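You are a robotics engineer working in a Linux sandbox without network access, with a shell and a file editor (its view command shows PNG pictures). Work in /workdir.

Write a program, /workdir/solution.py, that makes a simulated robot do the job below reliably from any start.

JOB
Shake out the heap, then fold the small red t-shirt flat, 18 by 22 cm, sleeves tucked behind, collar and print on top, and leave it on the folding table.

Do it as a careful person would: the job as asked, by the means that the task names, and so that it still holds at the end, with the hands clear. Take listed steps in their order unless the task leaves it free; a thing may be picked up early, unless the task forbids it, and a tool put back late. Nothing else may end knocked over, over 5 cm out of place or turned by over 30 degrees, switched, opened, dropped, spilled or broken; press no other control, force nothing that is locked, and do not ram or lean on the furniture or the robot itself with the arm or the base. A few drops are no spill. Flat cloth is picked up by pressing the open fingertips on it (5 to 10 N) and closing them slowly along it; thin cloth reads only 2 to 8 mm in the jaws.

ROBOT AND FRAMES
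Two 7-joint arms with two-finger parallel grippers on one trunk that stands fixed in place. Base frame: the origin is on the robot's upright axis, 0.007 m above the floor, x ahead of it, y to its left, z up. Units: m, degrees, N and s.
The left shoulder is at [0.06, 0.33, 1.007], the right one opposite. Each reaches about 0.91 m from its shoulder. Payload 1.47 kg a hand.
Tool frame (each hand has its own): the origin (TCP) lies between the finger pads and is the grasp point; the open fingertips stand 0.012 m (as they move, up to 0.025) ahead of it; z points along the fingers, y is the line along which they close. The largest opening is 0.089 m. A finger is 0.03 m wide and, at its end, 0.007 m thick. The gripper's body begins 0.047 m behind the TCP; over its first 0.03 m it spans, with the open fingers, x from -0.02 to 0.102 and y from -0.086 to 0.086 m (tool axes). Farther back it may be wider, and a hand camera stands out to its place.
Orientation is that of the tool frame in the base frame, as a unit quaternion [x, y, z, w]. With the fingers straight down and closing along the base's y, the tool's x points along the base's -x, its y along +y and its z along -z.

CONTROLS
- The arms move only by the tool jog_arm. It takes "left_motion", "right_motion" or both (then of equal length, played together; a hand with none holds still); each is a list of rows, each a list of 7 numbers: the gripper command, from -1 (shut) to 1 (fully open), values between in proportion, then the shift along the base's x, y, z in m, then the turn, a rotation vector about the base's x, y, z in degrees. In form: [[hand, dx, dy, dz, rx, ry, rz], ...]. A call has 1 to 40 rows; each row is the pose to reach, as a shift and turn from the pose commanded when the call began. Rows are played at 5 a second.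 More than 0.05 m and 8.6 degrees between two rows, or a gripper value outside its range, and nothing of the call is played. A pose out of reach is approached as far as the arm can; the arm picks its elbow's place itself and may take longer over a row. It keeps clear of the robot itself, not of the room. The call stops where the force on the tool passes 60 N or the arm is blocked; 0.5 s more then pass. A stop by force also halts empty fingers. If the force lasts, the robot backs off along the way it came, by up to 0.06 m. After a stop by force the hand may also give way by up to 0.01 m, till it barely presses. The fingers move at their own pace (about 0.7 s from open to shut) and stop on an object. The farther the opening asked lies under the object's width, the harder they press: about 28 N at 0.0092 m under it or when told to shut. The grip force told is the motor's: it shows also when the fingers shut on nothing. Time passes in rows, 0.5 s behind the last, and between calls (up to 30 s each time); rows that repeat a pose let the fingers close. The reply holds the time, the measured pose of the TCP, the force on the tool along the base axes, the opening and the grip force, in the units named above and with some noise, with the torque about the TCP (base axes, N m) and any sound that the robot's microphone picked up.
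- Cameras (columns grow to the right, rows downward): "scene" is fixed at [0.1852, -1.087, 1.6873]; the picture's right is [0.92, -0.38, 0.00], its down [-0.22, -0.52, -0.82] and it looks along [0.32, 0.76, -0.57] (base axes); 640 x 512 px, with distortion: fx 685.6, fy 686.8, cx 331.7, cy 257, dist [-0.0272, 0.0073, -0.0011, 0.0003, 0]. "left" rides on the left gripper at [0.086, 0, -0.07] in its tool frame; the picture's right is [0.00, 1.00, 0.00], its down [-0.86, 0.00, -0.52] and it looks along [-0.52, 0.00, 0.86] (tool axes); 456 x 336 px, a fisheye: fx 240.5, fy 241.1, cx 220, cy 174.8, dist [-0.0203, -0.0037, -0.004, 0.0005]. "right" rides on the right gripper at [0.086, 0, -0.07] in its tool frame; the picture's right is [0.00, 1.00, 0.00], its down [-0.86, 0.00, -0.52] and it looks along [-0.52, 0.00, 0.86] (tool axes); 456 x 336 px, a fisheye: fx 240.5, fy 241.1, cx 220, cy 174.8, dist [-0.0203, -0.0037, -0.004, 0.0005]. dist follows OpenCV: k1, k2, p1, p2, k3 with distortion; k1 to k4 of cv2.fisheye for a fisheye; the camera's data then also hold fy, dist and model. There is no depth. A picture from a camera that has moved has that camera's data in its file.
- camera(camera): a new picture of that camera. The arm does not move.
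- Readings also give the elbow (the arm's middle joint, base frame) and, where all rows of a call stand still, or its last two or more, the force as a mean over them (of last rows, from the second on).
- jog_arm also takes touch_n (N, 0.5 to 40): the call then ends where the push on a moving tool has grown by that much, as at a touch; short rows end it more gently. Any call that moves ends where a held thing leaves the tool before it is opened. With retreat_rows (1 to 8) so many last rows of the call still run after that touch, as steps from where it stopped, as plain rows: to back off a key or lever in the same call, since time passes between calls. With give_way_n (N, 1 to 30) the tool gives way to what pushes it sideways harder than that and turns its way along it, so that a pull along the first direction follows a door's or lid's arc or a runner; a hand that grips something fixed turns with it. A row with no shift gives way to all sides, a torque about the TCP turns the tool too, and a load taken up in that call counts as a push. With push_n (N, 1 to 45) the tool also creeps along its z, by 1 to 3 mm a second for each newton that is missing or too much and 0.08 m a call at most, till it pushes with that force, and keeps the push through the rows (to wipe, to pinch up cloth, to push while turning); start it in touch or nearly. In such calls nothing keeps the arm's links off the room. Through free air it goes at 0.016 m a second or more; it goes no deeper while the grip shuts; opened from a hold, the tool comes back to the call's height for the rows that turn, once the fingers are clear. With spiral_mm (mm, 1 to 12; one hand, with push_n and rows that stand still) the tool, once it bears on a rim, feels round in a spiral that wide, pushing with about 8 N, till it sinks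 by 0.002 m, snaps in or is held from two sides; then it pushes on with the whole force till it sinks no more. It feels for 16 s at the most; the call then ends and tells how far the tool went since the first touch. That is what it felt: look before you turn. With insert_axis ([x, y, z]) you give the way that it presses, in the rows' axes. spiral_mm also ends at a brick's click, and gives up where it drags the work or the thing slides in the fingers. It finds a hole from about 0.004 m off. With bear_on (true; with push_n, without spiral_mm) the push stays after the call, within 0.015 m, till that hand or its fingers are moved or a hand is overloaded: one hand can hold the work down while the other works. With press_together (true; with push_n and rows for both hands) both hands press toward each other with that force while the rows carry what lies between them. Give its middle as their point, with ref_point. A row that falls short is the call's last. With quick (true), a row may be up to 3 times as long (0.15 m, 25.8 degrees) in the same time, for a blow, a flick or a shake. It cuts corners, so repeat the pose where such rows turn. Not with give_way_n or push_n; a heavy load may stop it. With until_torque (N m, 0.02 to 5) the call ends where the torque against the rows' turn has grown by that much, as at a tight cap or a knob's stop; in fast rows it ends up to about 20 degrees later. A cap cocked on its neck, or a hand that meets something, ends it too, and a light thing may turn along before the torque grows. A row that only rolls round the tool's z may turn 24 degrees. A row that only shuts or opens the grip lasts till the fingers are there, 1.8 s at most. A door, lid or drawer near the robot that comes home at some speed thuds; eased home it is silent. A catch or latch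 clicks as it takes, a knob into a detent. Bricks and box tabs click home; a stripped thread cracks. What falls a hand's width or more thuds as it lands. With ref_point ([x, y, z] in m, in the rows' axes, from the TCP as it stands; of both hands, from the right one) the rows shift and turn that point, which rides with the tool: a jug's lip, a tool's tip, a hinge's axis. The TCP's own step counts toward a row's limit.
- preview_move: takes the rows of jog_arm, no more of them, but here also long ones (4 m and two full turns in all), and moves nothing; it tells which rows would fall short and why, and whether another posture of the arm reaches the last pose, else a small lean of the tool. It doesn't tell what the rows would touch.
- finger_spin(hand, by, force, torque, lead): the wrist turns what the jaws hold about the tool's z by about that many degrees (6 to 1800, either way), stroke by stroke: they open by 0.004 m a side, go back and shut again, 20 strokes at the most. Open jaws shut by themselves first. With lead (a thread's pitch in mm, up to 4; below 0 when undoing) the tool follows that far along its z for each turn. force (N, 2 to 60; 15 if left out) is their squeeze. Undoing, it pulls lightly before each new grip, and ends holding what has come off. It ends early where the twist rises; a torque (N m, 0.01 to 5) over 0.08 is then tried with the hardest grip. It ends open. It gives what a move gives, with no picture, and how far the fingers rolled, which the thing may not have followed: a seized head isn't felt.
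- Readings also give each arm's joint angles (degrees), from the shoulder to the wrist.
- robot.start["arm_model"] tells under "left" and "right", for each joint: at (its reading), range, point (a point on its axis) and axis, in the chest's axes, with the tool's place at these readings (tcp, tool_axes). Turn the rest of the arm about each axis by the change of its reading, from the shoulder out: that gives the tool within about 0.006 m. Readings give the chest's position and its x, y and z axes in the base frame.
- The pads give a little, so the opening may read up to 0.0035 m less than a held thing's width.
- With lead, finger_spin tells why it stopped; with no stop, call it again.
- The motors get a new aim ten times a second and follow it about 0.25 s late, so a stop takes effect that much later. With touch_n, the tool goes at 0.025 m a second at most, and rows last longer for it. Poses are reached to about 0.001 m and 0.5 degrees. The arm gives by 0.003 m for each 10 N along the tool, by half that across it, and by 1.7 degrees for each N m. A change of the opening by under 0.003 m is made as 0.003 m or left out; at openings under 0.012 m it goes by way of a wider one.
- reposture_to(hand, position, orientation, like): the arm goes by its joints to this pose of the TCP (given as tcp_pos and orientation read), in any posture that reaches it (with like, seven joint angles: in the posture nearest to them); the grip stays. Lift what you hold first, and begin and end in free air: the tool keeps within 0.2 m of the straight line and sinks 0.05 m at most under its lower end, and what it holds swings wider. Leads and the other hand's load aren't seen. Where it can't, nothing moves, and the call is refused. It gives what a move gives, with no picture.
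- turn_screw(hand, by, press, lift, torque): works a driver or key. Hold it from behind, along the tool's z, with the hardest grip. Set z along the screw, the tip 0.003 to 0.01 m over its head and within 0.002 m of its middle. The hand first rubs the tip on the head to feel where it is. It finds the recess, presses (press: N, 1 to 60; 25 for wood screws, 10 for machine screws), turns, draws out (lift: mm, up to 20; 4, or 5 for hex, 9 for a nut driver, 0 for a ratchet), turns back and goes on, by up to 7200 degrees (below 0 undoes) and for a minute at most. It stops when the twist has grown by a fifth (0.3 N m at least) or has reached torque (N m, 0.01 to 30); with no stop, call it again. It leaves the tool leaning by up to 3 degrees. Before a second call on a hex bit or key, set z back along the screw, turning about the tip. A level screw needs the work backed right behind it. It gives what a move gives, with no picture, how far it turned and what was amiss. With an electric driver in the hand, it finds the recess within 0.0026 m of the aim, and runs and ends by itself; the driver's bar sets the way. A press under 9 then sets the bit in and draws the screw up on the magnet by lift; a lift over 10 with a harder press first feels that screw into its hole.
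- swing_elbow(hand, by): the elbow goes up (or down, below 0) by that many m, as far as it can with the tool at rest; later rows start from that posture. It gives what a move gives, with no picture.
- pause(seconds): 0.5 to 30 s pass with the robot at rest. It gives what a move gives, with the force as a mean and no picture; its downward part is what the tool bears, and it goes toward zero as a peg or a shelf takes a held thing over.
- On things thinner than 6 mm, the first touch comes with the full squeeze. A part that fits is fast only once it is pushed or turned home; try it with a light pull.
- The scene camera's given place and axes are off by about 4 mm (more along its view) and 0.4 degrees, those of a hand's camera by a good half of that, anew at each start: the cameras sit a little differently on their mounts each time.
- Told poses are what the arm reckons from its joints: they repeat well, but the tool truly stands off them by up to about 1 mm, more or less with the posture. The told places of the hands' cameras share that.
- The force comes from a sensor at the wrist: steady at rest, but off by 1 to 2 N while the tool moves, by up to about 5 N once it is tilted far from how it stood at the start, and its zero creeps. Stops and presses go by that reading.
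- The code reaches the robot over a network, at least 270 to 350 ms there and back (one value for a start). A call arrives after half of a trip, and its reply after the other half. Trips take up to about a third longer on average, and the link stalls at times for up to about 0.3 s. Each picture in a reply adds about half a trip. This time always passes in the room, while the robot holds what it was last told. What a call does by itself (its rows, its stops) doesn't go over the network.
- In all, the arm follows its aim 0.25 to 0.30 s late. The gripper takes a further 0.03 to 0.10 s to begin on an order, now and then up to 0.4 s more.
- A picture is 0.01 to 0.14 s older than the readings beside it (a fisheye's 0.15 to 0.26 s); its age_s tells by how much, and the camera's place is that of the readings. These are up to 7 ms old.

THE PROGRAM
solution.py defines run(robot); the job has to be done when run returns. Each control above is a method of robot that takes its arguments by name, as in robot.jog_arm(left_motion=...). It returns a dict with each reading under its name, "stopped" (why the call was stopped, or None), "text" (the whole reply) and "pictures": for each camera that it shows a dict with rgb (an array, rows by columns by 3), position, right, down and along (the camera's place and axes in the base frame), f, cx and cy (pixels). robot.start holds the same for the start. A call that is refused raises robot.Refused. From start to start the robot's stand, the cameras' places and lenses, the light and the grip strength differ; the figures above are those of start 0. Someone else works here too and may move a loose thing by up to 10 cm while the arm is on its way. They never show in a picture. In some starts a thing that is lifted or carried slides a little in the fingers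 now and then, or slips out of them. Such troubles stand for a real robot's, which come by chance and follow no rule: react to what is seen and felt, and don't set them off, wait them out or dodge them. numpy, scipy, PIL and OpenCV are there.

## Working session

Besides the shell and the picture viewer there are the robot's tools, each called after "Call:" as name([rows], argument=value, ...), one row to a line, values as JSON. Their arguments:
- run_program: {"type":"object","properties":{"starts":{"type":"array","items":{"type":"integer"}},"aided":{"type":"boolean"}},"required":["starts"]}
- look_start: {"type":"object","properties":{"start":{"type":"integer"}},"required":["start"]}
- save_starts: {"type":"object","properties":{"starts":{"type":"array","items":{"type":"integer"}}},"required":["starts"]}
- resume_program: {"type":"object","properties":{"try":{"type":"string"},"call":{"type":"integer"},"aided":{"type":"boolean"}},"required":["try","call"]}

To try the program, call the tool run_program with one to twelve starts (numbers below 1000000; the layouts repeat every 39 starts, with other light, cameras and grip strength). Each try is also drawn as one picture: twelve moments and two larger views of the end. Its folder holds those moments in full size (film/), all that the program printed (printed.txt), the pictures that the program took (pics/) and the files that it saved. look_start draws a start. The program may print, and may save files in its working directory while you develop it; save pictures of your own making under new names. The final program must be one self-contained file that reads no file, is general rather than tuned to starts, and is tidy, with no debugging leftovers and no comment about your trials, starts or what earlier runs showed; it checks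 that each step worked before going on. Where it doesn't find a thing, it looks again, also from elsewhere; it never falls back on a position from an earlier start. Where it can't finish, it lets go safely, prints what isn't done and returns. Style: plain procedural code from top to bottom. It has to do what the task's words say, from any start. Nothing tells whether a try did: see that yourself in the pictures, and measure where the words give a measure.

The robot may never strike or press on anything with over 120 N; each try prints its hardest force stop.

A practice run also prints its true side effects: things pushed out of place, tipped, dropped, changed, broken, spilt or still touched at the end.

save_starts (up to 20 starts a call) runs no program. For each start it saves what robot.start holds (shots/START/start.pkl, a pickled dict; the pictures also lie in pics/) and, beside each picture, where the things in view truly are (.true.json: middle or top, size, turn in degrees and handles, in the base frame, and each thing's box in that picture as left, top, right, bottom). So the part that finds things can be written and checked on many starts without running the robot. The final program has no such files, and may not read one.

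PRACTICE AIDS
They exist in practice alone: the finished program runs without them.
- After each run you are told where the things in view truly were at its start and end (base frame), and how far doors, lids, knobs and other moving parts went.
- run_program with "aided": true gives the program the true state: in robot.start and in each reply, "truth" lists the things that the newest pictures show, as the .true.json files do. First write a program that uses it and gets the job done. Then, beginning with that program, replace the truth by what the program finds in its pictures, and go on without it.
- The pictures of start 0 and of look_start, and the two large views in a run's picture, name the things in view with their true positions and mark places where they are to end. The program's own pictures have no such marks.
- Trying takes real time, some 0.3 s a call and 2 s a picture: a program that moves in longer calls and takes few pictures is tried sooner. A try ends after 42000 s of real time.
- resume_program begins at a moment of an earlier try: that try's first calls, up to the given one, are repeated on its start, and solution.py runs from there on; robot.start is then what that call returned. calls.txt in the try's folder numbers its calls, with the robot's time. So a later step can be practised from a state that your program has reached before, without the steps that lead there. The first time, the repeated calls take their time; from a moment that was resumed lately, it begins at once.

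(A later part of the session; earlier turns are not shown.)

View /workdir/pics/a.png

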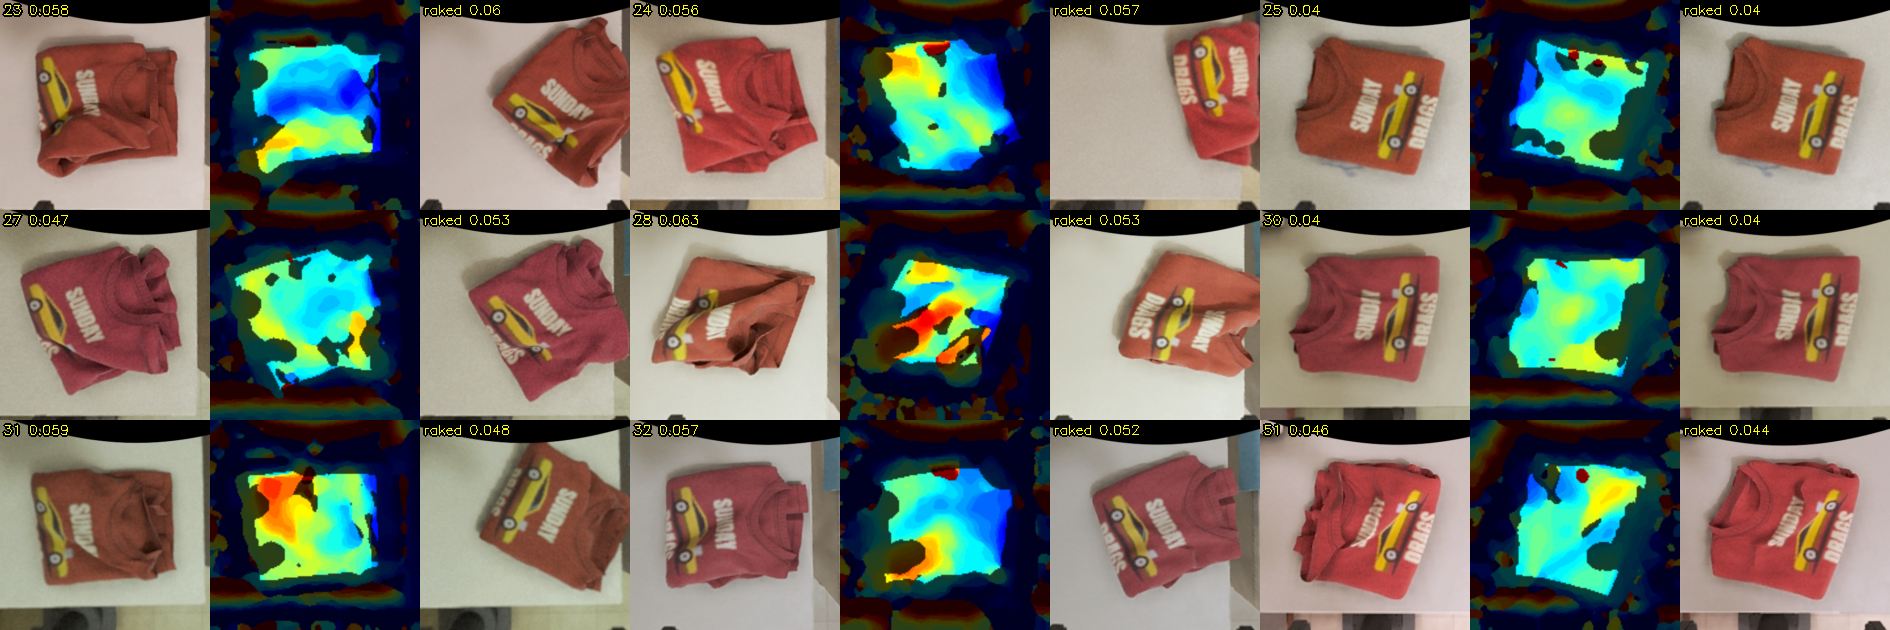

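```bash
cd /workdir/dev; ls parts; wc -l parts/*; cat parts/10_motion* parts/20_vision*
```

```text
10_motion.py
20_vision.py
22_table.py
25_shirt.py
30_handling.py
40_shaking.py
50_folding.py
60_main.py
  364 parts/10_motion.py
  164 parts/20_vision.py
   88 parts/22_table.py
  116 parts/25_shirt.py
  256 parts/30_handling.py
  367 parts/40_shaking.py
  220 parts/50_folding.py
   83 parts/60_main.py
 1658 total
import itertools

import cv2
import numpy as np
from scipy import ndimage
from scipy.spatial import cKDTree
from scipy.spatial.transform import Rotation

HANDS = ("left", "right")
OTHER = {"left": "right", "right": "left"}
SIDE = {"left": 1.0, "right": -1.0}
UP = np.array([0.0, 0.0, 1.0])

# All work is planned in the table's frame: z up from its top, x toward the wall, y to the left.
FRONT, BACK, RIGHT, LEFT = -0.197, 0.40, -0.348, 0.64
FURNITURE = np.array([
    [[FRONT, -1.5, -1.0], [1.0, 1.0, 0.0]],        # table and washer
    [[0.07, 0.205, 0.0], [1.0, 1.0, 0.35]],        # towel warmer
    [[0.025, 0.23, 0.13], [0.08, 0.26, 0.27]],     # its handle
    [[0.19, -1.5, 0.51], [1.0, 0.06, 1.0]],        # shelf with its load
    [[0.27, -1.5, 0.42], [1.0, 0.0, 0.52]],        # shelf brackets
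    [[0.33, 0.06, 0.0], [1.0, 0.25, 0.25]],        # plug and cord
    [[0.40, -1.5, -1.0], [1.0, 1.0, 2.0]],         # back wall
    [[-2.0, 0.645, -1.0], [1.0, 1.0, 2.0]],        # side wall
    [[-0.72, 0.595, 0.05], [-0.15, 0.7, 0.44]],    # towel rail
])
WRIST_REACH = 0.632
HAND_CAMERA = np.array([0.086, 0.0, -0.07])
SHUT, WIDE = -1.0, 1.0
BRISK = {"step": 0.09, "swing": 20.0}
FASTEST = {"step": 0.149, "swing": 25.5}

rig = {}


# ---------------------------------------------------------------- geometry

def unit(v):
    v = np.asarray(v, float)
    return v / (np.linalg.norm(v, axis=-1, keepdims=True) + 1e-12)


def heading(degrees):
    return np.array([np.cos(np.radians(degrees)), np.sin(np.radians(degrees))])


def bearing(v):
    return np.degrees(np.arctan2(v[1], v[0]))


def wrap(degrees):
    return (degrees + 180) % 360 - 180


def across(v):
    return np.array([-v[1], v[0]])


def at(xy, z):
    return np.array([xy[0], xy[1], z])


def turn(vector):
    """Rotation matrix of a rotation vector in radians."""
    return cv2.Rodrigues(np.asarray(vector, float))[0]


def turn_between(start, end):
    return cv2.Rodrigues(end @ start.T)[0].ravel()


def fingers_down(yaw, tilt=0.0):
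    """Tool axes with the camera on the side `yaw` and the fingertips swung that way by `tilt`."""
    return turn(np.radians(yaw) * UP) @ turn([0, -np.radians(tilt), 0]) @ np.diag([1.0, -1.0, -1.0])


def to_table(point):
    return (np.asarray(point, float) - rig["origin"]) @ rig["axes"]


def set_frame(yaw, origin):
    """Fix the table's frame and express the arm model in it."""
    rig["yaw"], rig["axes"], rig["origin"] = yaw, turn(np.radians(yaw) * UP), np.asarray(origin, float)
    start = rig["start"]
    chest, chest_axes = np.array(start["chest position"]), np.array(start["chest axes"])
    spin = chest_axes @ rig["axes"]
    for hand in HANDS:
        model = start["arm_model"][hand]
        rig[hand] = {
            "at": np.array(model["at"]),
            "range": np.array(model["range"]),
            "point": to_table(chest + np.array(model["point"]) @ chest_axes),
            "axis": unit(np.array(model["axis"]) @ spin),
            "tcp": to_table(chest + np.array(model["tcp"]) @ chest_axes),
            "tool": Rotation.from_matrix((np.array(model["tool_axes"]) @ spin).T).as_matrix(),
        }
    rig["room"] = FURNITURE.copy()
    rig["room"][-1, 0, 1] = max(FURNITURE[-1, 0, 1], shoulder("left")[1] + 0.149)  # the upright arm clears the rail


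# ---------------------------------------------------------------- arm model

def shoulder(hand):
    return rig[hand]["point"][0]


def arm_pose(hand, joints):
    """TCP, tool axes, joint points and joint axes at these joint angles."""
    arm = rig[hand]
    spin, shift = np.eye(3), np.zeros(3)
    points, axes = np.empty((7, 3)), np.empty((7, 3))
    for i, angle in enumerate(np.radians(joints - arm["at"])):
        points[i], axes[i] = spin @ arm["point"][i] + shift, spin @ arm["axis"][i]
        spin = spin @ turn(arm["axis"][i] * angle)
        shift = points[i] - spin @ arm["point"][i]
    return spin @ arm["tcp"] + shift, spin @ arm["tool"], points, axes


def whirl(joints):
    """Grows as the shoulder nears the posture in which it would spin round."""
    return abs(joints[2]) - 1.2 * abs(joints[1])


def follow(hand, joints, point, tool, spare=0):
    """Joint angles after a short step to a pose, or None where the arm can't take it."""
    low, high = rig[hand]["range"].T + np.array([[1], [-1]]) * (2 + 12 * spare)
    low[2], high[2], high[3], low[5] = (-70, 70, 148, 0) if spare else (-85, 85, 158, -10)
    low, high, before = np.minimum(low, joints - 0.5), np.maximum(high, joints + 0.5), joints
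    joints = joints * np.resize([0.993, 1], 7)  # the controller lets the rolling joints relax
    for _ in range(14):
        tcp, now, points, axes = arm_pose(hand, joints)
        error = np.concatenate([point - tcp, 0.3 * turn_between(now, tool)])
        if error @ error < 0.001 ** 2:
            calm = whirl(joints) < max(55 - 10 * spare, whirl(before)) and np.abs(joints - before)[:4].max() < 45
            return joints if calm and np.all((joints > low) & (joints < high)) else None
        jacobian = np.vstack([np.cross(axes, tcp - points).T, 0.3 * axes.T])
        step = np.degrees(jacobian.T @ np.linalg.solve(jacobian @ jacobian.T + 1e-4 * np.eye(6), error))
        joints = joints + step * min(1, 7 / np.abs(step).max())
    return None


def gripper_balls(tcp, tool):
    """Spheres (x, y, z, radius) that enclose a gripper's body and its camera."""
    body = np.array([[0, 0, -0.25, 0.05], [0, 0, -0.18, 0.05], [0, 0, -0.115, 0.055], [0, 0.05, -0.07, 0.032],
                     [0, -0.05, -0.07, 0.032], [0.095, 0, -0.08, 0.025]])
    return np.column_stack([tcp + body[:, :3] @ tool.T, body[:, 3]])


def arm_balls(hand, joints):
    """Spheres that enclose an arm with its gripper."""
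    tcp, tool, points, axes = arm_pose(hand, joints)
    side, root, elbow, wrist = SIDE[hand], points[0], points[3], points[4]
    upper, fore = points[2] - root, side * axes[4]
    centres = [root - 0.11 * UP, root, root - 0.07 * side * axes[1], root + 0.4 * upper - 0.04 * side * axes[1],
               root + 0.7 * upper, elbow, elbow + 0.08 * side * axes[3], wrist + 0.27 * fore + 0.04 * side * axes[3],
               wrist + 0.18 * fore, wrist + 0.09 * fore, wrist, wrist - 0.06 * side * axes[5]]
    radii = [0.06, 0.06, 0.055, 0.07, 0.055, 0.055, 0.05, 0.065, 0.045, 0.055, 0.045, 0.045]
    return np.vstack([np.column_stack([centres, radii]), gripper_balls(tcp, tool)])


def room_gap(balls):
    centres = balls[:, None, :3]
    outside = np.maximum(np.maximum(rig["room"][:, 0] - centres, centres - rig["room"][:, 1]), 0)
    return (np.linalg.norm(outside, axis=2) - balls[:, 3:]).min()


def arms_gap(one, two):
    return (np.linalg.norm(one[:, None, :3] - two[:, :3], axis=2) - one[:, 3:] - two[:, 3]).min()


def wrist_span(hand, point, tool):
    """How far from its shoulder the wrist has to be for this pose."""
    back = shoulder(hand) - point + 0.247 * tool[:, 2]
    along = back @ tool[:, 2]
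    return np.hypot(along, np.sqrt(max(back @ back - along ** 2, 0)) - 0.076)


def leaned(hand, point, tool):
    """The tool axes, swung away from the shoulder just as far as it takes to reach the point."""
    axis = unit(np.cross(point - shoulder(hand), UP))
    for angle in np.radians(np.arange(0, 86, 1.5)):
        swung = turn(axis * angle) @ tool
        if wrist_span(hand, point, swung) <= WRIST_REACH:
            break
    return swung


def outward(hand, point):
    return bearing(point[:2] - shoulder(hand)[:2])


def relaxed(hand, point, yaw=None):
    """Tool axes for carrying cloth: fingers down, swung out when far from the shoulder and in when near."""
    tool = fingers_down(outward(hand, point) if yaw is None else yaw)
    lean = np.interp(wrist_span(hand, point, tool), [0.15, 0.3, 0.42, 0.9], [-30, 0, 0, 70])
    return turn(np.radians(lean) * unit(np.cross(point - shoulder(hand), UP))) @ tool


# ---------------------------------------------------------------- motion

def grip_for(opening):
    return opening / 0.0445 - 1


def note(reply):
    rig["now"] = {**rig["now"], **reply}
    return reply


def tcp_of(hand):
    return to_table(rig["now"][hand + "_tcp_pos"])


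def tool_of(hand):
    return rig["axes"].T @ Rotation.from_quat(rig["now"][hand + "_orientation"]).as_matrix()


def force_of(hand):
    return np.array(rig["now"][hand + "_wrist_force"]) @ rig["axes"]


def posture():
    """Both arms as they stand: the state from which a motion is planned."""
    return {hand: {"point": tcp_of(hand), "tool": tool_of(hand), "grip": rig["grip"][hand],
                   "joints": np.array(rig["now"][hand + "_joint angles"])} for hand in HANDS}


def plan(ways, begin=None, step=0.045, swing=8.0, margin=0.012):
    """Rows along waypoints (point, tool, grip[, least rows]) per hand; None if out of reach or too tight.

    From a state marked "spare", which the arms will only roughly have, wider margins are kept."""
    state = dict(begin or posture())
    spare = state.get("spare", 0)
    balls = {hand: arm_balls(hand, state[hand]["joints"]) for hand in HANDS}
    room = {hand: min(margin + 0.006 * spare, room_gap(balls[hand]) - 0.002) for hand in ways}
    between = min(margin + 0.005 * spare, arms_gap(balls["left"], balls["right"]) - 0.002)
    rows = []
    for goals in zip(*ways.values()):
        before, legs, count = dict(state), {}, 1
        for hand, (point, tool, grip, *least) in zip(ways, goals):
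            shift = np.zeros(3) if point is None else point - before[hand]["point"]
            tool = before[hand]["tool"] if tool is None else tool
            if point is not None:
                tool = leaned(hand, point, tool)
            spin = turn_between(before[hand]["tool"], tool)
            legs[hand] = shift, spin, 0.0 if grip is None else grip - before[hand]["grip"]
            count = max(count, np.linalg.norm(shift) / step, np.degrees(np.linalg.norm(spin)) / swing, *least)
        count = int(np.ceil(count))
        for share in np.arange(1, count + 1) / count:
            for hand, (shift, spin, squeeze) in legs.items():
                point, tool = before[hand]["point"] + share * shift, turn(share * spin) @ before[hand]["tool"]
                joints = follow(hand, state[hand]["joints"], point, tool, spare)
                if joints is None:
                    rig["why"] = hand, "reach", point
                    return None
                balls[hand] = arm_balls(hand, joints)
                if room_gap(balls[hand]) < room[hand]:
                    rig["why"] = hand, "room", point
                    return None
                state[hand] = {"point": point, "tool": tool, "joints": joints,
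                               "grip": before[hand]["grip"] + share * squeeze}
            if arms_gap(balls["left"], balls["right"]) < between:
                rig["why"] = "arms", point
                return None
            rows.append({**state, "moving": tuple(ways)})
    return rows


def play(rows, **options):
    """Send planned rows, forty a call; the last reply tells whether they were stopped."""
    hands = [hand for hand in HANDS if any(hand in row["moving"] for row in rows)]
    origin = posture()
    for done in range(0, len(rows), 40):
        batch = rows[done:done + 40]
        motions = {hand + "_motion": [
            [float(np.clip(row[hand]["grip"], SHUT, WIDE)),
             *(rig["axes"] @ (row[hand]["point"] - origin[hand]["point"])).tolist(),
             *np.degrees(rig["axes"] @ turn_between(origin[hand]["tool"], row[hand]["tool"])).tolist()]
            for row in batch] for hand in hands}
        reply = note(rig["robot"].jog_arm(**motions, **options))
        origin = batch[-1]
        for hand in hands:
            rig["grip"][hand] = origin[hand]["grip"]
        if reply["stopped"]:
            break
    return reply


def together(*steps):
    """Waypoints per hand from steps that give one waypoint for each hand."""
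    return {hand: [step[hand] for step in steps] for hand in steps[0]}


def chain(stages, begin=None, **pace):
    """Rows of several plans played one after the other; None if one of them fails."""
    rows = []
    for ways in stages:
        more = plan(ways, rows[-1] if rows else begin, **pace)
        if more is None:
            return None
        rows += more
    return rows


def route(goals, begin=None, detours=0):
    """Brisk rows that take empty hands to their goals, at once or by turns: straight, over an arch or by a detour."""
    begin = begin or posture()
    for attempt in range(2 + detours):
        ways = {hand: [goal] for hand, goal in goals.items()}
        for hand in goals if attempt else ():
            middle = at((begin[hand]["point"] + goals[hand][0]) / 2, 0.34)
            if middle[0] > -0.15:
                middle[1] = min(middle[1], 0.0)
            if attempt > 1:
                middle = begin[hand]["point"] + rig["luck"].uniform([-0.25, -0.25, -0.05], [0.1, 0.2, 0.2])
            for either in (OTHER[hand], hand):
                away = middle[:2] - shoulder(either)[:2]
                middle = at(middle[:2] + unit(away) * max(0.0, 0.3 - np.linalg.norm(away)), max(middle[2], 0.14))
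            ways[hand].insert(0, (middle, relaxed(hand, middle), None))
        singly = [{hand: way} for hand, way in ways.items()]
        for stages in [[ways], singly, singly[::-1]][:2 * len(ways) - 1]:
            rows = chain(stages, begin, **BRISK)
            if rows:
                return rows
    return None


def first(options):
    return next(filter(None, options), None)


def plain_posture(hand, point, tool):
    """Joint angles that reach a pose with the arm's rolling joints at ease; None if there are none."""
    joints = np.array([0, 0, 0, 90, 0, 90, 0.0])
    joints[0] = wrap(outward(hand, point) - outward(hand, arm_pose(hand, joints)[0])) * rig[hand]["axis"][0, 2]
    tcp, axes = arm_pose(hand, joints)[:2]
    for share in (0.25, 0.5, 0.75, 1):
        if joints is not None:
            joints = follow(hand, joints, tcp + share * (point - tcp), turn(share * turn_between(axes, tool)) @ axes)
    return joints


def clear_by_joints(hand, goal):
    """Whether the arm keeps off the room and the other arm while its joints turn evenly to these angles."""
    state = posture()
    other = arm_balls(OTHER[hand], state[OTHER[hand]]["joints"])
    gaps = [min(room_gap(balls), arms_gap(balls, other))
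            for balls in (arm_balls(hand, joints) for joints in np.linspace(state[hand]["joints"], goal, 20))]
    return min(gaps) > min(0.02, gaps[0] - 0.002)


def unwind(hand, point, tool):
    """Go to a pose by the joints, ending in or near the arm's plain posture; tells whether that could be done."""
    plain, joints = plain_posture(hand, point, tool), posture()[hand]["joints"]
    for share in () if plain is None else (0, 0.3, 0.5):
        goal = follow(hand, plain + share * (joints - plain), point, tool)
        if goal is not None and clear_by_joints(hand, goal):
            pose = {"position": (rig["axes"] @ point + rig["origin"]).tolist(),
                    "orientation": Rotation.from_matrix(rig["axes"] @ tool).as_quat().tolist()}
            try:
                return not note(rig["robot"].reposture_to(hand=hand, like=goal.tolist(), **pose))["stopped"]
            except rig["robot"].Refused:
                break
    return False


# ---------------------------------------------------------------- pictures

CELL = 0.002
MAP_X, MAP_Y = np.arange(-0.30, 0.42, CELL), np.arange(-0.48, 0.64, CELL)
MAP = np.stack(np.meshgrid(MAP_X, MAP_Y, indexing="ij"), -1)
ON_TABLE = (MAP[..., 0] > FRONT) & (MAP[..., 0] < BACK) & (MAP[..., 1] > RIGHT)
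UNDER_WARMER = (MAP[..., 0] > 0.06) & (MAP[..., 1] > 0.195)
OPEN_GRIPPER = np.array([
    [[-0.019, 0.040, -0.06], [0.019, 0.060, 0.016]], [[-0.019, -0.060, -0.06], [0.019, -0.040, 0.016]],
    [[-0.021, 0.045, -0.09], [0.021, 0.092, -0.022]], [[-0.021, -0.092, -0.09], [0.021, -0.045, -0.022]],
    [[-0.04, -0.07, -0.2], [0.04, 0.07, -0.062]],
])


def project(picture, points):
    """Pixels of base-frame points, and which of them the picture covers."""
    rays = np.asarray(points, float) - picture["position"]
    x, y, z = rays @ picture["right"], rays @ picture["down"], rays @ picture["along"]
    k = picture.get("dist", np.zeros(5))
    if picture.get("model") == "fisheye":
        radius = np.hypot(x, y) + 1e-12
        angle = np.arctan2(radius, z)
        gain = angle * np.polyval([k[3], k[2], k[1], k[0], 1], angle ** 2) / radius
        u, v, covered = x * gain, y * gain, angle < 1.02
    else:
        x, y = x / np.maximum(z, 0.01), y / np.maximum(z, 0.01)
        square = x * x + y * y
        gain = np.polyval([k[4], k[1], k[0], 1], np.minimum(square, 2))
        u = x * gain + 2 * k[2] * x * y + k[3] * (square + 2 * x * x)
        v = y * gain + k[2] * (square + 2 * y * y) + 2 * k[3] * x * y
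        covered = (z > 0.01) & (square < 2)
    u, v = picture["cx"] + picture["f"] * u, picture["cy"] + picture.get("fy", picture["f"]) * v
    rows, columns = picture["rgb"].shape[:2]
    return u, v, covered & (u > 1) & (u < columns - 2) & (v > 1) & (v < rows - 2)


def sample(picture, points):
    u, v, covered = project(picture, points)
    return cv2.remap(picture["rgb"], u.astype(np.float32), v.astype(np.float32), cv2.INTER_LINEAR), covered


def behind_boxes(eye, points, boxes):
    rays = points - eye + 1e-9
    hidden = np.zeros(points.shape[:-1], bool)
    for low, high in boxes:
        one, two = (low - eye) / rays, (high - eye) / rays
        enter, leave = np.minimum(one, two).max(-1), np.maximum(one, two).min(-1)
        hidden |= (enter < leave) & (enter < 1) & (leave > 0)
    return hidden


def hidden_cells(camera, eye):
    """Cells of the map that furniture or the robot hide from a camera."""
    coarse = MAP[1::3, 1::3]
    points = np.dstack([coarse, np.full(coarse.shape[:2], 0.004)])
    hidden = behind_boxes(eye, points, FURNITURE[[1, 3]])
    rays, state = unit(points - eye), posture()
    for hand, arm in state.items():
        tcp, tool = arm["point"], arm["tool"]
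        hidden |= behind_boxes((eye - tcp) @ tool, (points - tcp) @ tool, OPEN_GRIPPER)
        for ball in arm_balls(hand, arm["joints"])[:12 if hand == camera else None]:
            offset = ball[:3] - eye
            along = rays @ offset
            hidden |= (along > 0) & (offset @ offset - along ** 2 < (ball[3] + 0.015) ** 2)
    return cv2.resize(hidden.astype(np.float32), MAP.shape[1::-1]) > 0


def top_view(camera, picture):
    """A picture redrawn on the table's plane, with the table's colour made neutral."""
    points = np.dstack([MAP, np.full(MAP.shape[:2], 0.004)])
    rgb, seen = sample(picture, points @ rig["axes"].T + rig["origin"])
    eye = to_table(picture["position"])
    seen &= ~hidden_cells(camera, eye)
    tone = np.log(cv2.GaussianBlur(rgb.astype(np.float32), (0, 0), 0.6) + 6)
    red = tone[..., 0] - tone[..., 1]
    if (seen & ON_TABLE).sum() > 500:
        bare = seen & ON_TABLE & (red < np.percentile(red[seen & ON_TABLE], 8) + 0.15)
        tone -= np.median(tone[bare], axis=0)
    return {"picture": picture, "tone": tone, "seen": seen}


def disc(radius):
    size = 2 * int(round(radius / CELL)) + 1
    return cv2.getStructuringElement(cv2.MORPH_ELLIPSE, (size, size))


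def morph(mask, operation, radius):
    return cv2.morphologyEx(mask.astype(np.uint8), operation, disc(radius)) > 0


def cloth_cells(view):
    """Red cloth in a top view, with the print on it filled in."""
    tone, seen = view["tone"], view["seen"]
    red, yellow = tone[..., 0] - tone[..., 1], tone[..., 1] - tone[..., 2]
    strong = seen & ON_TABLE & (red > 0.45)
    if strong.sum() < 100:
        return np.zeros_like(seen)
    cloth = seen & (red > 0.42 * np.median(red[strong])) & (ON_TABLE | (red > yellow + 0.2))
    cloth |= seen & (yellow > 0.6) & (MAP[..., 0] > FRONT + 0.012) & morph(cloth, cv2.MORPH_DILATE, 0.02)
    return ndimage.binary_fill_holes(morph(morph(cloth, cv2.MORPH_CLOSE, 0.004), cv2.MORPH_OPEN, 0.004))


def shirt_cells(view):
    """The largest patch of red cloth on the table."""
    labels, count = ndimage.label(cloth_cells(view))
    return labels == 1 + np.bincount(labels[ON_TABLE], minlength=count + 2)[1:].argmax()


def outline(mask):
    """The mask's rim in table coordinates, anticlockwise, a point every 4 mm."""
    rim = max(cv2.findContours(mask.astype(np.uint8), cv2.RETR_EXTERNAL, cv2.CHAIN_APPROX_NONE)[0], key=len)[:, 0]
    rim = ndimage.gaussian_filter1d(MAP[rim[:, 1], rim[:, 0]], 1.0, axis=0, mode="wrap")
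    return evenly(rim, 0.004)


def evenly(polygon, step):
    closed = np.vstack([polygon, polygon[:1]])
    length = np.concatenate([[0], np.cumsum(np.linalg.norm(np.diff(closed, axis=0), axis=1))])
    stations = np.arange(0, length[-1], step)
    return np.column_stack([np.interp(stations, length, values) for values in closed.T])


def corners_of(mask):
    """Convex corners of a mask: (point, inward direction, turn in degrees)."""
    rim = outline(mask)
    behind, ahead = unit(rim - np.roll(rim, 7, 0)), unit(np.roll(rim, -7, 0) - rim)
    bend = wrap(bearing(ahead.T) - bearing(behind.T))
    peaks = np.flatnonzero((bend == ndimage.maximum_filter1d(bend, 13, mode="wrap")) & (bend > 25))
    return [(rim[i], unit(ahead[i] - behind[i]), bend[i]) for i in peaks]


def cell_of(points):
    index = np.round((np.asarray(points) - MAP[0, 0]) / CELL).astype(int)
    return np.clip(index[..., 0], 0, len(MAP_X) - 1), np.clip(index[..., 1], 0, len(MAP_Y) - 1)


def local_shift(earlier, view, point):
    """How far the cloth round a point lies off its place in an earlier view, and the share that still differs."""
    mask, now = earlier["shirt"], cloth_cells(view)
    distance = np.linalg.norm(MAP - point, axis=-1)
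    near = view["seen"] & earlier["seen"] & (distance < 0.06)
    if near.sum() < 500:
        return np.zeros(2), 0.0
    weight = np.exp(-(distance[near] / 0.035) ** 2)
    shifts = np.array(list(itertools.product(np.arange(-0.024, 0.025, CELL), repeat=2)))
    wrong = (mask[cell_of(MAP[near] - shifts[:, None])] != now[near]) @ weight / weight.sum()
    best = np.argmin(wrong + np.linalg.norm(shifts, axis=1))
    return shifts[best], wrong[best]


def tip_shift(view, point):
    """The way from a point to the corner of cloth that was dragged off it, and 1 if there is none, else 0."""
    labels, inside = ndimage.label(cloth_cells(view))[0], morph(view["seen"], cv2.MORPH_ERODE, 0.012)
    tips = [(1000 * np.linalg.norm(corner - point) - bend, corner + 0.011 * inward - point)
            for label in np.flatnonzero(np.bincount(labels[ON_TABLE]) > 150)[1:]
            for corner, inward, bend in corners_of(labels == label)
            if inside[cell_of(corner)] and np.linalg.norm(corner - point) < 0.08]
    return (min(tips, key=lambda tip: tip[0])[1], 0) if tips else (np.zeros(2), 1)


def area_of(mask):
    return mask.sum() * CELL ** 2
```

```bash
cd /workdir/dev; cat parts/22_table* parts/25_shirt*
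```

```text
# ---------------------------------------------------------------- finding the table

TABLE_EDGES = ((180, FRONT), (-90, RIGHT), (90, LEFT))  # the way each faces, and where it is


def level_view(picture, middle, half, z):
    """A square of the base frame's level plane at height z: its points, their tones, and which are in view."""
    steps = np.arange(-half, half, 2 * CELL)
    points = np.stack(np.meshgrid(middle[0] + steps, middle[1] + steps, indexing="ij"), -1)
    rgb, seen = sample(picture, np.dstack([points, np.full(points.shape[:2], z)]))
    return points, np.log(cv2.GaussianBlur(rgb.astype(np.float32), (0, 0), 0.8) + 6), seen


def heap_place(pictures, z):
    """Where the cameras agree on red cloth, in the base frame; None if they see none."""
    votes = 0
    for picture in pictures:
        points, tone, seen = level_view(picture, (0.6, 0.0), 0.5, z)
        pixels = np.log(picture["rgb"].reshape(-1, 3) + 6.0)
        tone -= np.median(pixels[pixels[:, 1] >= np.percentile(pixels[:, 1], 70)], axis=0)
        red, yellow = tone[..., 0] - tone[..., 1], tone[..., 1] - tone[..., 2]
        votes = votes + cv2.GaussianBlur((seen & (red > 0.58) & (red > yellow + 0.1)).astype(np.float32), (0, 0), 15)
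    return points.reshape(-1, 2)[votes.argmax()] if votes.max() > 0.4 else None


def top_rim(picture, heap, z):
    """The rim of the plain surface round the heap: rays to it per metre of drop, and its outward normals."""
    points, tone, seen = level_view(picture, heap, 0.7, z)
    slope = np.sqrt(np.mean(np.square(np.gradient(tone, axis=(0, 1))).sum(0), axis=-1))
    plain = morph(seen & (slope < 0.02), cv2.MORPH_OPEN, 0.006)
    close = plain & (np.linalg.norm(points - heap, axis=-1) < 0.3)
    if close.sum() < 300:
        return np.empty((0, 2)), np.empty((0, 2))
    labels = ndimage.label(plain)[0]
    light = close & (tone[..., 1] > np.percentile(tone[close][:, 1], 80) - 0.3)
    off = tone - np.median(tone[light], axis=0)
    alike = close & (np.abs(off[..., 1]) < 0.15) & (np.ptp(off, axis=-1) < 0.06)
    top = np.isin(labels, np.flatnonzero(np.bincount(labels[alike]) > 150))
    uphill = np.stack(np.gradient(cv2.GaussianBlur(top.astype(np.float32), (0, 0), 3)), -1)
    rim = top & ~ndimage.binary_erosion(top) & morph(seen, cv2.MORPH_ERODE, 0.01)
    rim[[0, -1]] = rim[:, [0, -1]] = False
    normals, steps = -unit(uphill[rim]), np.arange(0, 4.1, 0.25)
    probes = np.argwhere(rim)[:, None] + steps[:, None] * normals[:, None]
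    weights = ndimage.map_coordinates(slope, probes.T, order=1).T ** 4 + 1e-12
    edge = points[rim] + 2 * CELL * normals * (weights @ steps / weights.sum(1))[:, None]
    return (edge - picture["position"][:2]) / (picture["position"][2] - z), normals


def edge_votes(pictures, rims, heap, yaw, heights, edges, span):
    """For each height: the support for these edges of a table turned by `yaw`, and where they put the heap on it."""
    bins, votes = np.arange(*span, 0.004), 0
    for (picture, (rays, normals)), (facing, place) in itertools.product(zip(pictures, rims), edges):
        way, eye = heading(yaw + facing), picture["position"]
        distances = (eye[:2] - heap) @ way + np.outer(eye[2] - heights, rays[normals @ way > 0.97] @ way)
        counts = [np.histogram(row, bins)[0] for row in place - np.sign(place) * distances]
        votes = votes + np.sqrt(ndimage.gaussian_filter1d(np.square(counts, dtype=float), 2.0, axis=1)) ** 0.7
    return votes.max(1), bins[votes.argmax(1)] + 0.002


def locate_table(pictures, heights, edges):
    """The table's turn and origin from its front edge and its ends, as the cameras see them; None if unclear."""
    heap = heap_place(pictures, heights.mean() + 0.03)
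    if heap is None:
        return None
    rims, guesses = [top_rim(picture, heap, heights.mean()) for picture in pictures], []
    for yaw in range(-80, 81):
        front, ends = [edge_votes(pictures, rims, heap, yaw, heights, some, span)
                       for some, span in ((edges[:1], (-0.23, 0.15)), (edges[1:], (-0.27, 0.3)))]
        guesses += [(votes, yaw, *rest) for votes, *rest in zip(front[0] * ends[0], front[1], ends[1], heights)]
    guess = np.array(max(guesses)[1:])
    for slack in (0.015, 0.008, 0.005, 0.005):
        slopes, misses, weights, support = [], [], [], np.zeros(2)
        for (picture, (rays, normals)), (facing, place) in itertools.product(zip(pictures, rims), edges):
            way, eye = heading(guess[0] + facing), picture["position"]
            rays, coarse = rays[normals @ way > 0.95], 1 if picture.get("model") == "fisheye" else 2.5
            points = eye[:2] + rays * (eye[2] - guess[3]) - heap
            miss = points @ way + guess[1:3] @ heading(facing) - abs(place)
            weight = np.exp(-(miss / slack / coarse) ** 2 / 2)
            slopes += [np.column_stack([-np.radians(points @ across(way)), np.tile(-heading(facing), (len(rays), 1)),
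                                        rays @ way * (len(heights) > 1)])]
            misses, weights = misses + [miss], weights + [weight / (weight.sum() + 30) / coarse ** 2]
            support += np.abs(heading(facing)) * weights[-1].sum()
        slopes = np.vstack(slopes)
        weighted = slopes.T * np.concatenate(weights)
        guess += np.linalg.solve(weighted @ slopes + 1e-9 * np.eye(4), weighted @ np.concatenate(misses))
    return (guess[0], at(heap - spun(guess[1:3], guess[0]), guess[3])) if support.min() > 0.1 else None


# ---------------------------------------------------------------- recognising the shirt

# The shirt's cut as it lies face down: x from the hem to the collar, y to the wearer's left.
LENGTH = 0.42
WIDTH, HEIGHT = 0.18, 0.22
HALF_CUT = {"hem": (0.0, 0.155), "armpit": (0.247, 0.152), "cuff": (0.233, 0.196), "sleeve": (0.315, 0.246),
            "shoulder": (0.378, 0.15), "collar": (LENGTH, 0.048), "neck": (0.404, 0.026)}
CUT = np.vstack([np.array(list(HALF_CUT.values())) * [1, -1], list(HALF_CUT.values())[::-1]])
STRIP = np.array([(0, -1), (0.4, -1), (LENGTH, -0.53), (LENGTH, 0.53), (0.4, 1), (0, 1)]) * [1, WIDTH / 2]
PRINT_MIDDLE, PRINT_SIZE = np.array([0.287, 0.0]), np.array([0.115, 0.135])


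def normals_of(rim):
    return -across(unit(np.roll(rim, -2, 0) - np.roll(rim, 2, 0)).T).T


def pattern_of(*polygons):
    rims = [evenly(polygon, 0.004) for polygon in polygons]
    return cKDTree(np.vstack(rims)), np.vstack([normals_of(rim) for rim in rims])


SPREAD, PARTLY_FOLDED = pattern_of(CUT), pattern_of(CUT, STRIP)


def spun(points, degrees):
    return np.asarray(points) @ np.array([heading(degrees), heading(degrees + 90)])


def placed(lie, points):
    """Where points of the cut are on the table when the shirt lies so."""
    return lie["hem"] + lie["size"] * spun(points, lie["angle"])


def on_cut(lie, points):
    return spun(points - lie["hem"], -lie["angle"]) / lie["size"]


def cells_within(polygon):
    corners = np.round((polygon - MAP[0, 0]) / CELL).astype(np.int32)[:, ::-1]
    return cv2.fillPoly(np.zeros(MAP.shape[:2], np.uint8), [corners], 1) > 0


def print_cells(view):
    """Cells of the shirt that show the white lettering or the yellow car."""
    green, inner = view["tone"][..., 1], morph(view["shirt"], cv2.MORPH_ERODE, 0.006) & view["seen"]
    return inner & (green > 0.45 * np.median(green[view["shirt"]]))


def likely_lies(rim, weight, pattern, angles):
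    """Placements of the cut that many stretches of a rim vote for."""
    normals, lies = normals_of(rim), []
    for angle in angles:
        mine, its = np.nonzero(normals @ spun(pattern[1], angle).T > 0.95)
        cells = np.round((rim[mine] - spun(pattern[0].data[its] - [0.24, 0], angle)) / 0.005).astype(int)
        low = cells.min(0)
        votes = np.zeros(cells.max(0) - low + 1, np.float32)
        np.add.at(votes, tuple((cells - low).T), weight[mine])
        votes = cv2.GaussianBlur(votes, (0, 0), 1.3)
        middle = (np.unravel_index(votes.argmax(), votes.shape) + low) * 0.005
        lies.append((votes.max(), {"hem": middle - 0.24 * heading(angle), "angle": angle, "size": 1.0}))
    return [lie for _, lie in sorted(lies, key=lambda option: -option[0])[:36]]


def agreement(lie, rim, pattern, slack):
    """For each rim point: how well it lies on the cut's rim, how far outside that it is, and the normal there."""
    points = on_cut(lie, rim)
    nearest = pattern[0].query(points)[1]
    offset, normals = points - pattern[0].data[nearest], pattern[1][nearest]
    aligned = np.clip(((normals_of(points) * normals).sum(1) - 0.75) / 0.2, 0, 1)
    return aligned * np.exp(-(offset ** 2).sum(1) / (2 * slack ** 2)), (offset * normals).sum(1), normals


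def refined(lie, rim, weight, pattern):
    """The lie shifted, turned and sized to fit the rim closely."""
    for slack in (0.012, 0.01, 0.008, 0.006, 0.006):
        match, outside, normals = agreement(lie, rim, pattern, slack)
        points = on_cut(lie, rim)
        slopes = np.column_stack([normals, (across(points.T).T * normals).sum(1), (points * normals).sum(1)])
        weighted = slopes.T * match * weight
        step = np.linalg.solve(weighted @ slopes + np.diag([0.3, 0.3, 0.02, 0.6]),
                               weighted @ outside + [0, 0, 0, 0.6 * (1 - lie["size"])])
        lie = {"hem": placed(lie, step[:2]), "angle": lie["angle"] + np.degrees(step[2]),
               "size": float(np.clip(lie["size"] + step[3], 0.93, 1.07))}
    return lie


def recognise(view):
    """How the shirt's flat part lies: place, turn and size, which face is up, and how sure that is."""
    rim = outline(view["shirt"])
    weight = np.interp(rim[:, 0], [FRONT + 0.03, FRONT + 0.07], [0.25, 1.0])
    printed, best = print_cells(view), None
    for lie in likely_lies(rim, weight, SPREAD, range(0, 360, 5)):
        lie = refined(lie, rim, weight, SPREAD)
        match = agreement(lie, rim, SPREAD, 0.007)[0]
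        run = ndimage.uniform_filter1d(match, 25, mode="wrap")
        stray = view["shirt"] & ~morph(cells_within(placed(lie, CUT)), cv2.MORPH_DILATE, 0.012)
        zone = cells_within(placed(lie, PRINT_MIDDLE + 0.58 * PRINT_SIZE * [(1, 1), (-1, 1), (-1, -1), (1, -1)]))
        shown, astray = (printed & zone).sum() * CELL ** 2, (printed & ~zone).sum() * CELL ** 2
        score = 0.004 * (match * run) @ weight - 12 * stray.sum() * CELL ** 2 + 40 * shown - 20 * astray
        if best is None or score > best["score"]:
            best = {**lie, "score": score, "face_up": shown > 0.0002, "rim": rim, "match": match}
    return {**best, "sure": bool(best["score"] > 0.33 and area_of(view["shirt"]) > 0.062)}


def tracked(view, earlier):
    """How the partly folded shirt lies, given roughly how it should; None if it has lost its shape."""
    rim = outline(view["shirt"])
    weight = np.ones(len(rim))
    guesses = [earlier] + likely_lies(rim, weight, PARTLY_FOLDED, earlier["angle"] + np.arange(-30, 31, 5))
    lies = [refined(lie, rim, weight, PARTLY_FOLDED) for lie in guesses]
    scores = [agreement(lie, rim, PARTLY_FOLDED, 0.014)[0].mean()
              - min(np.linalg.norm(lie["hem"] - earlier["hem"]), 0.06) for lie in lies]
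    log("tracked", max(scores), lies[np.argmax(scores)])
    return lies[np.argmax(scores)] if max(scores) > 0.35 else None
```

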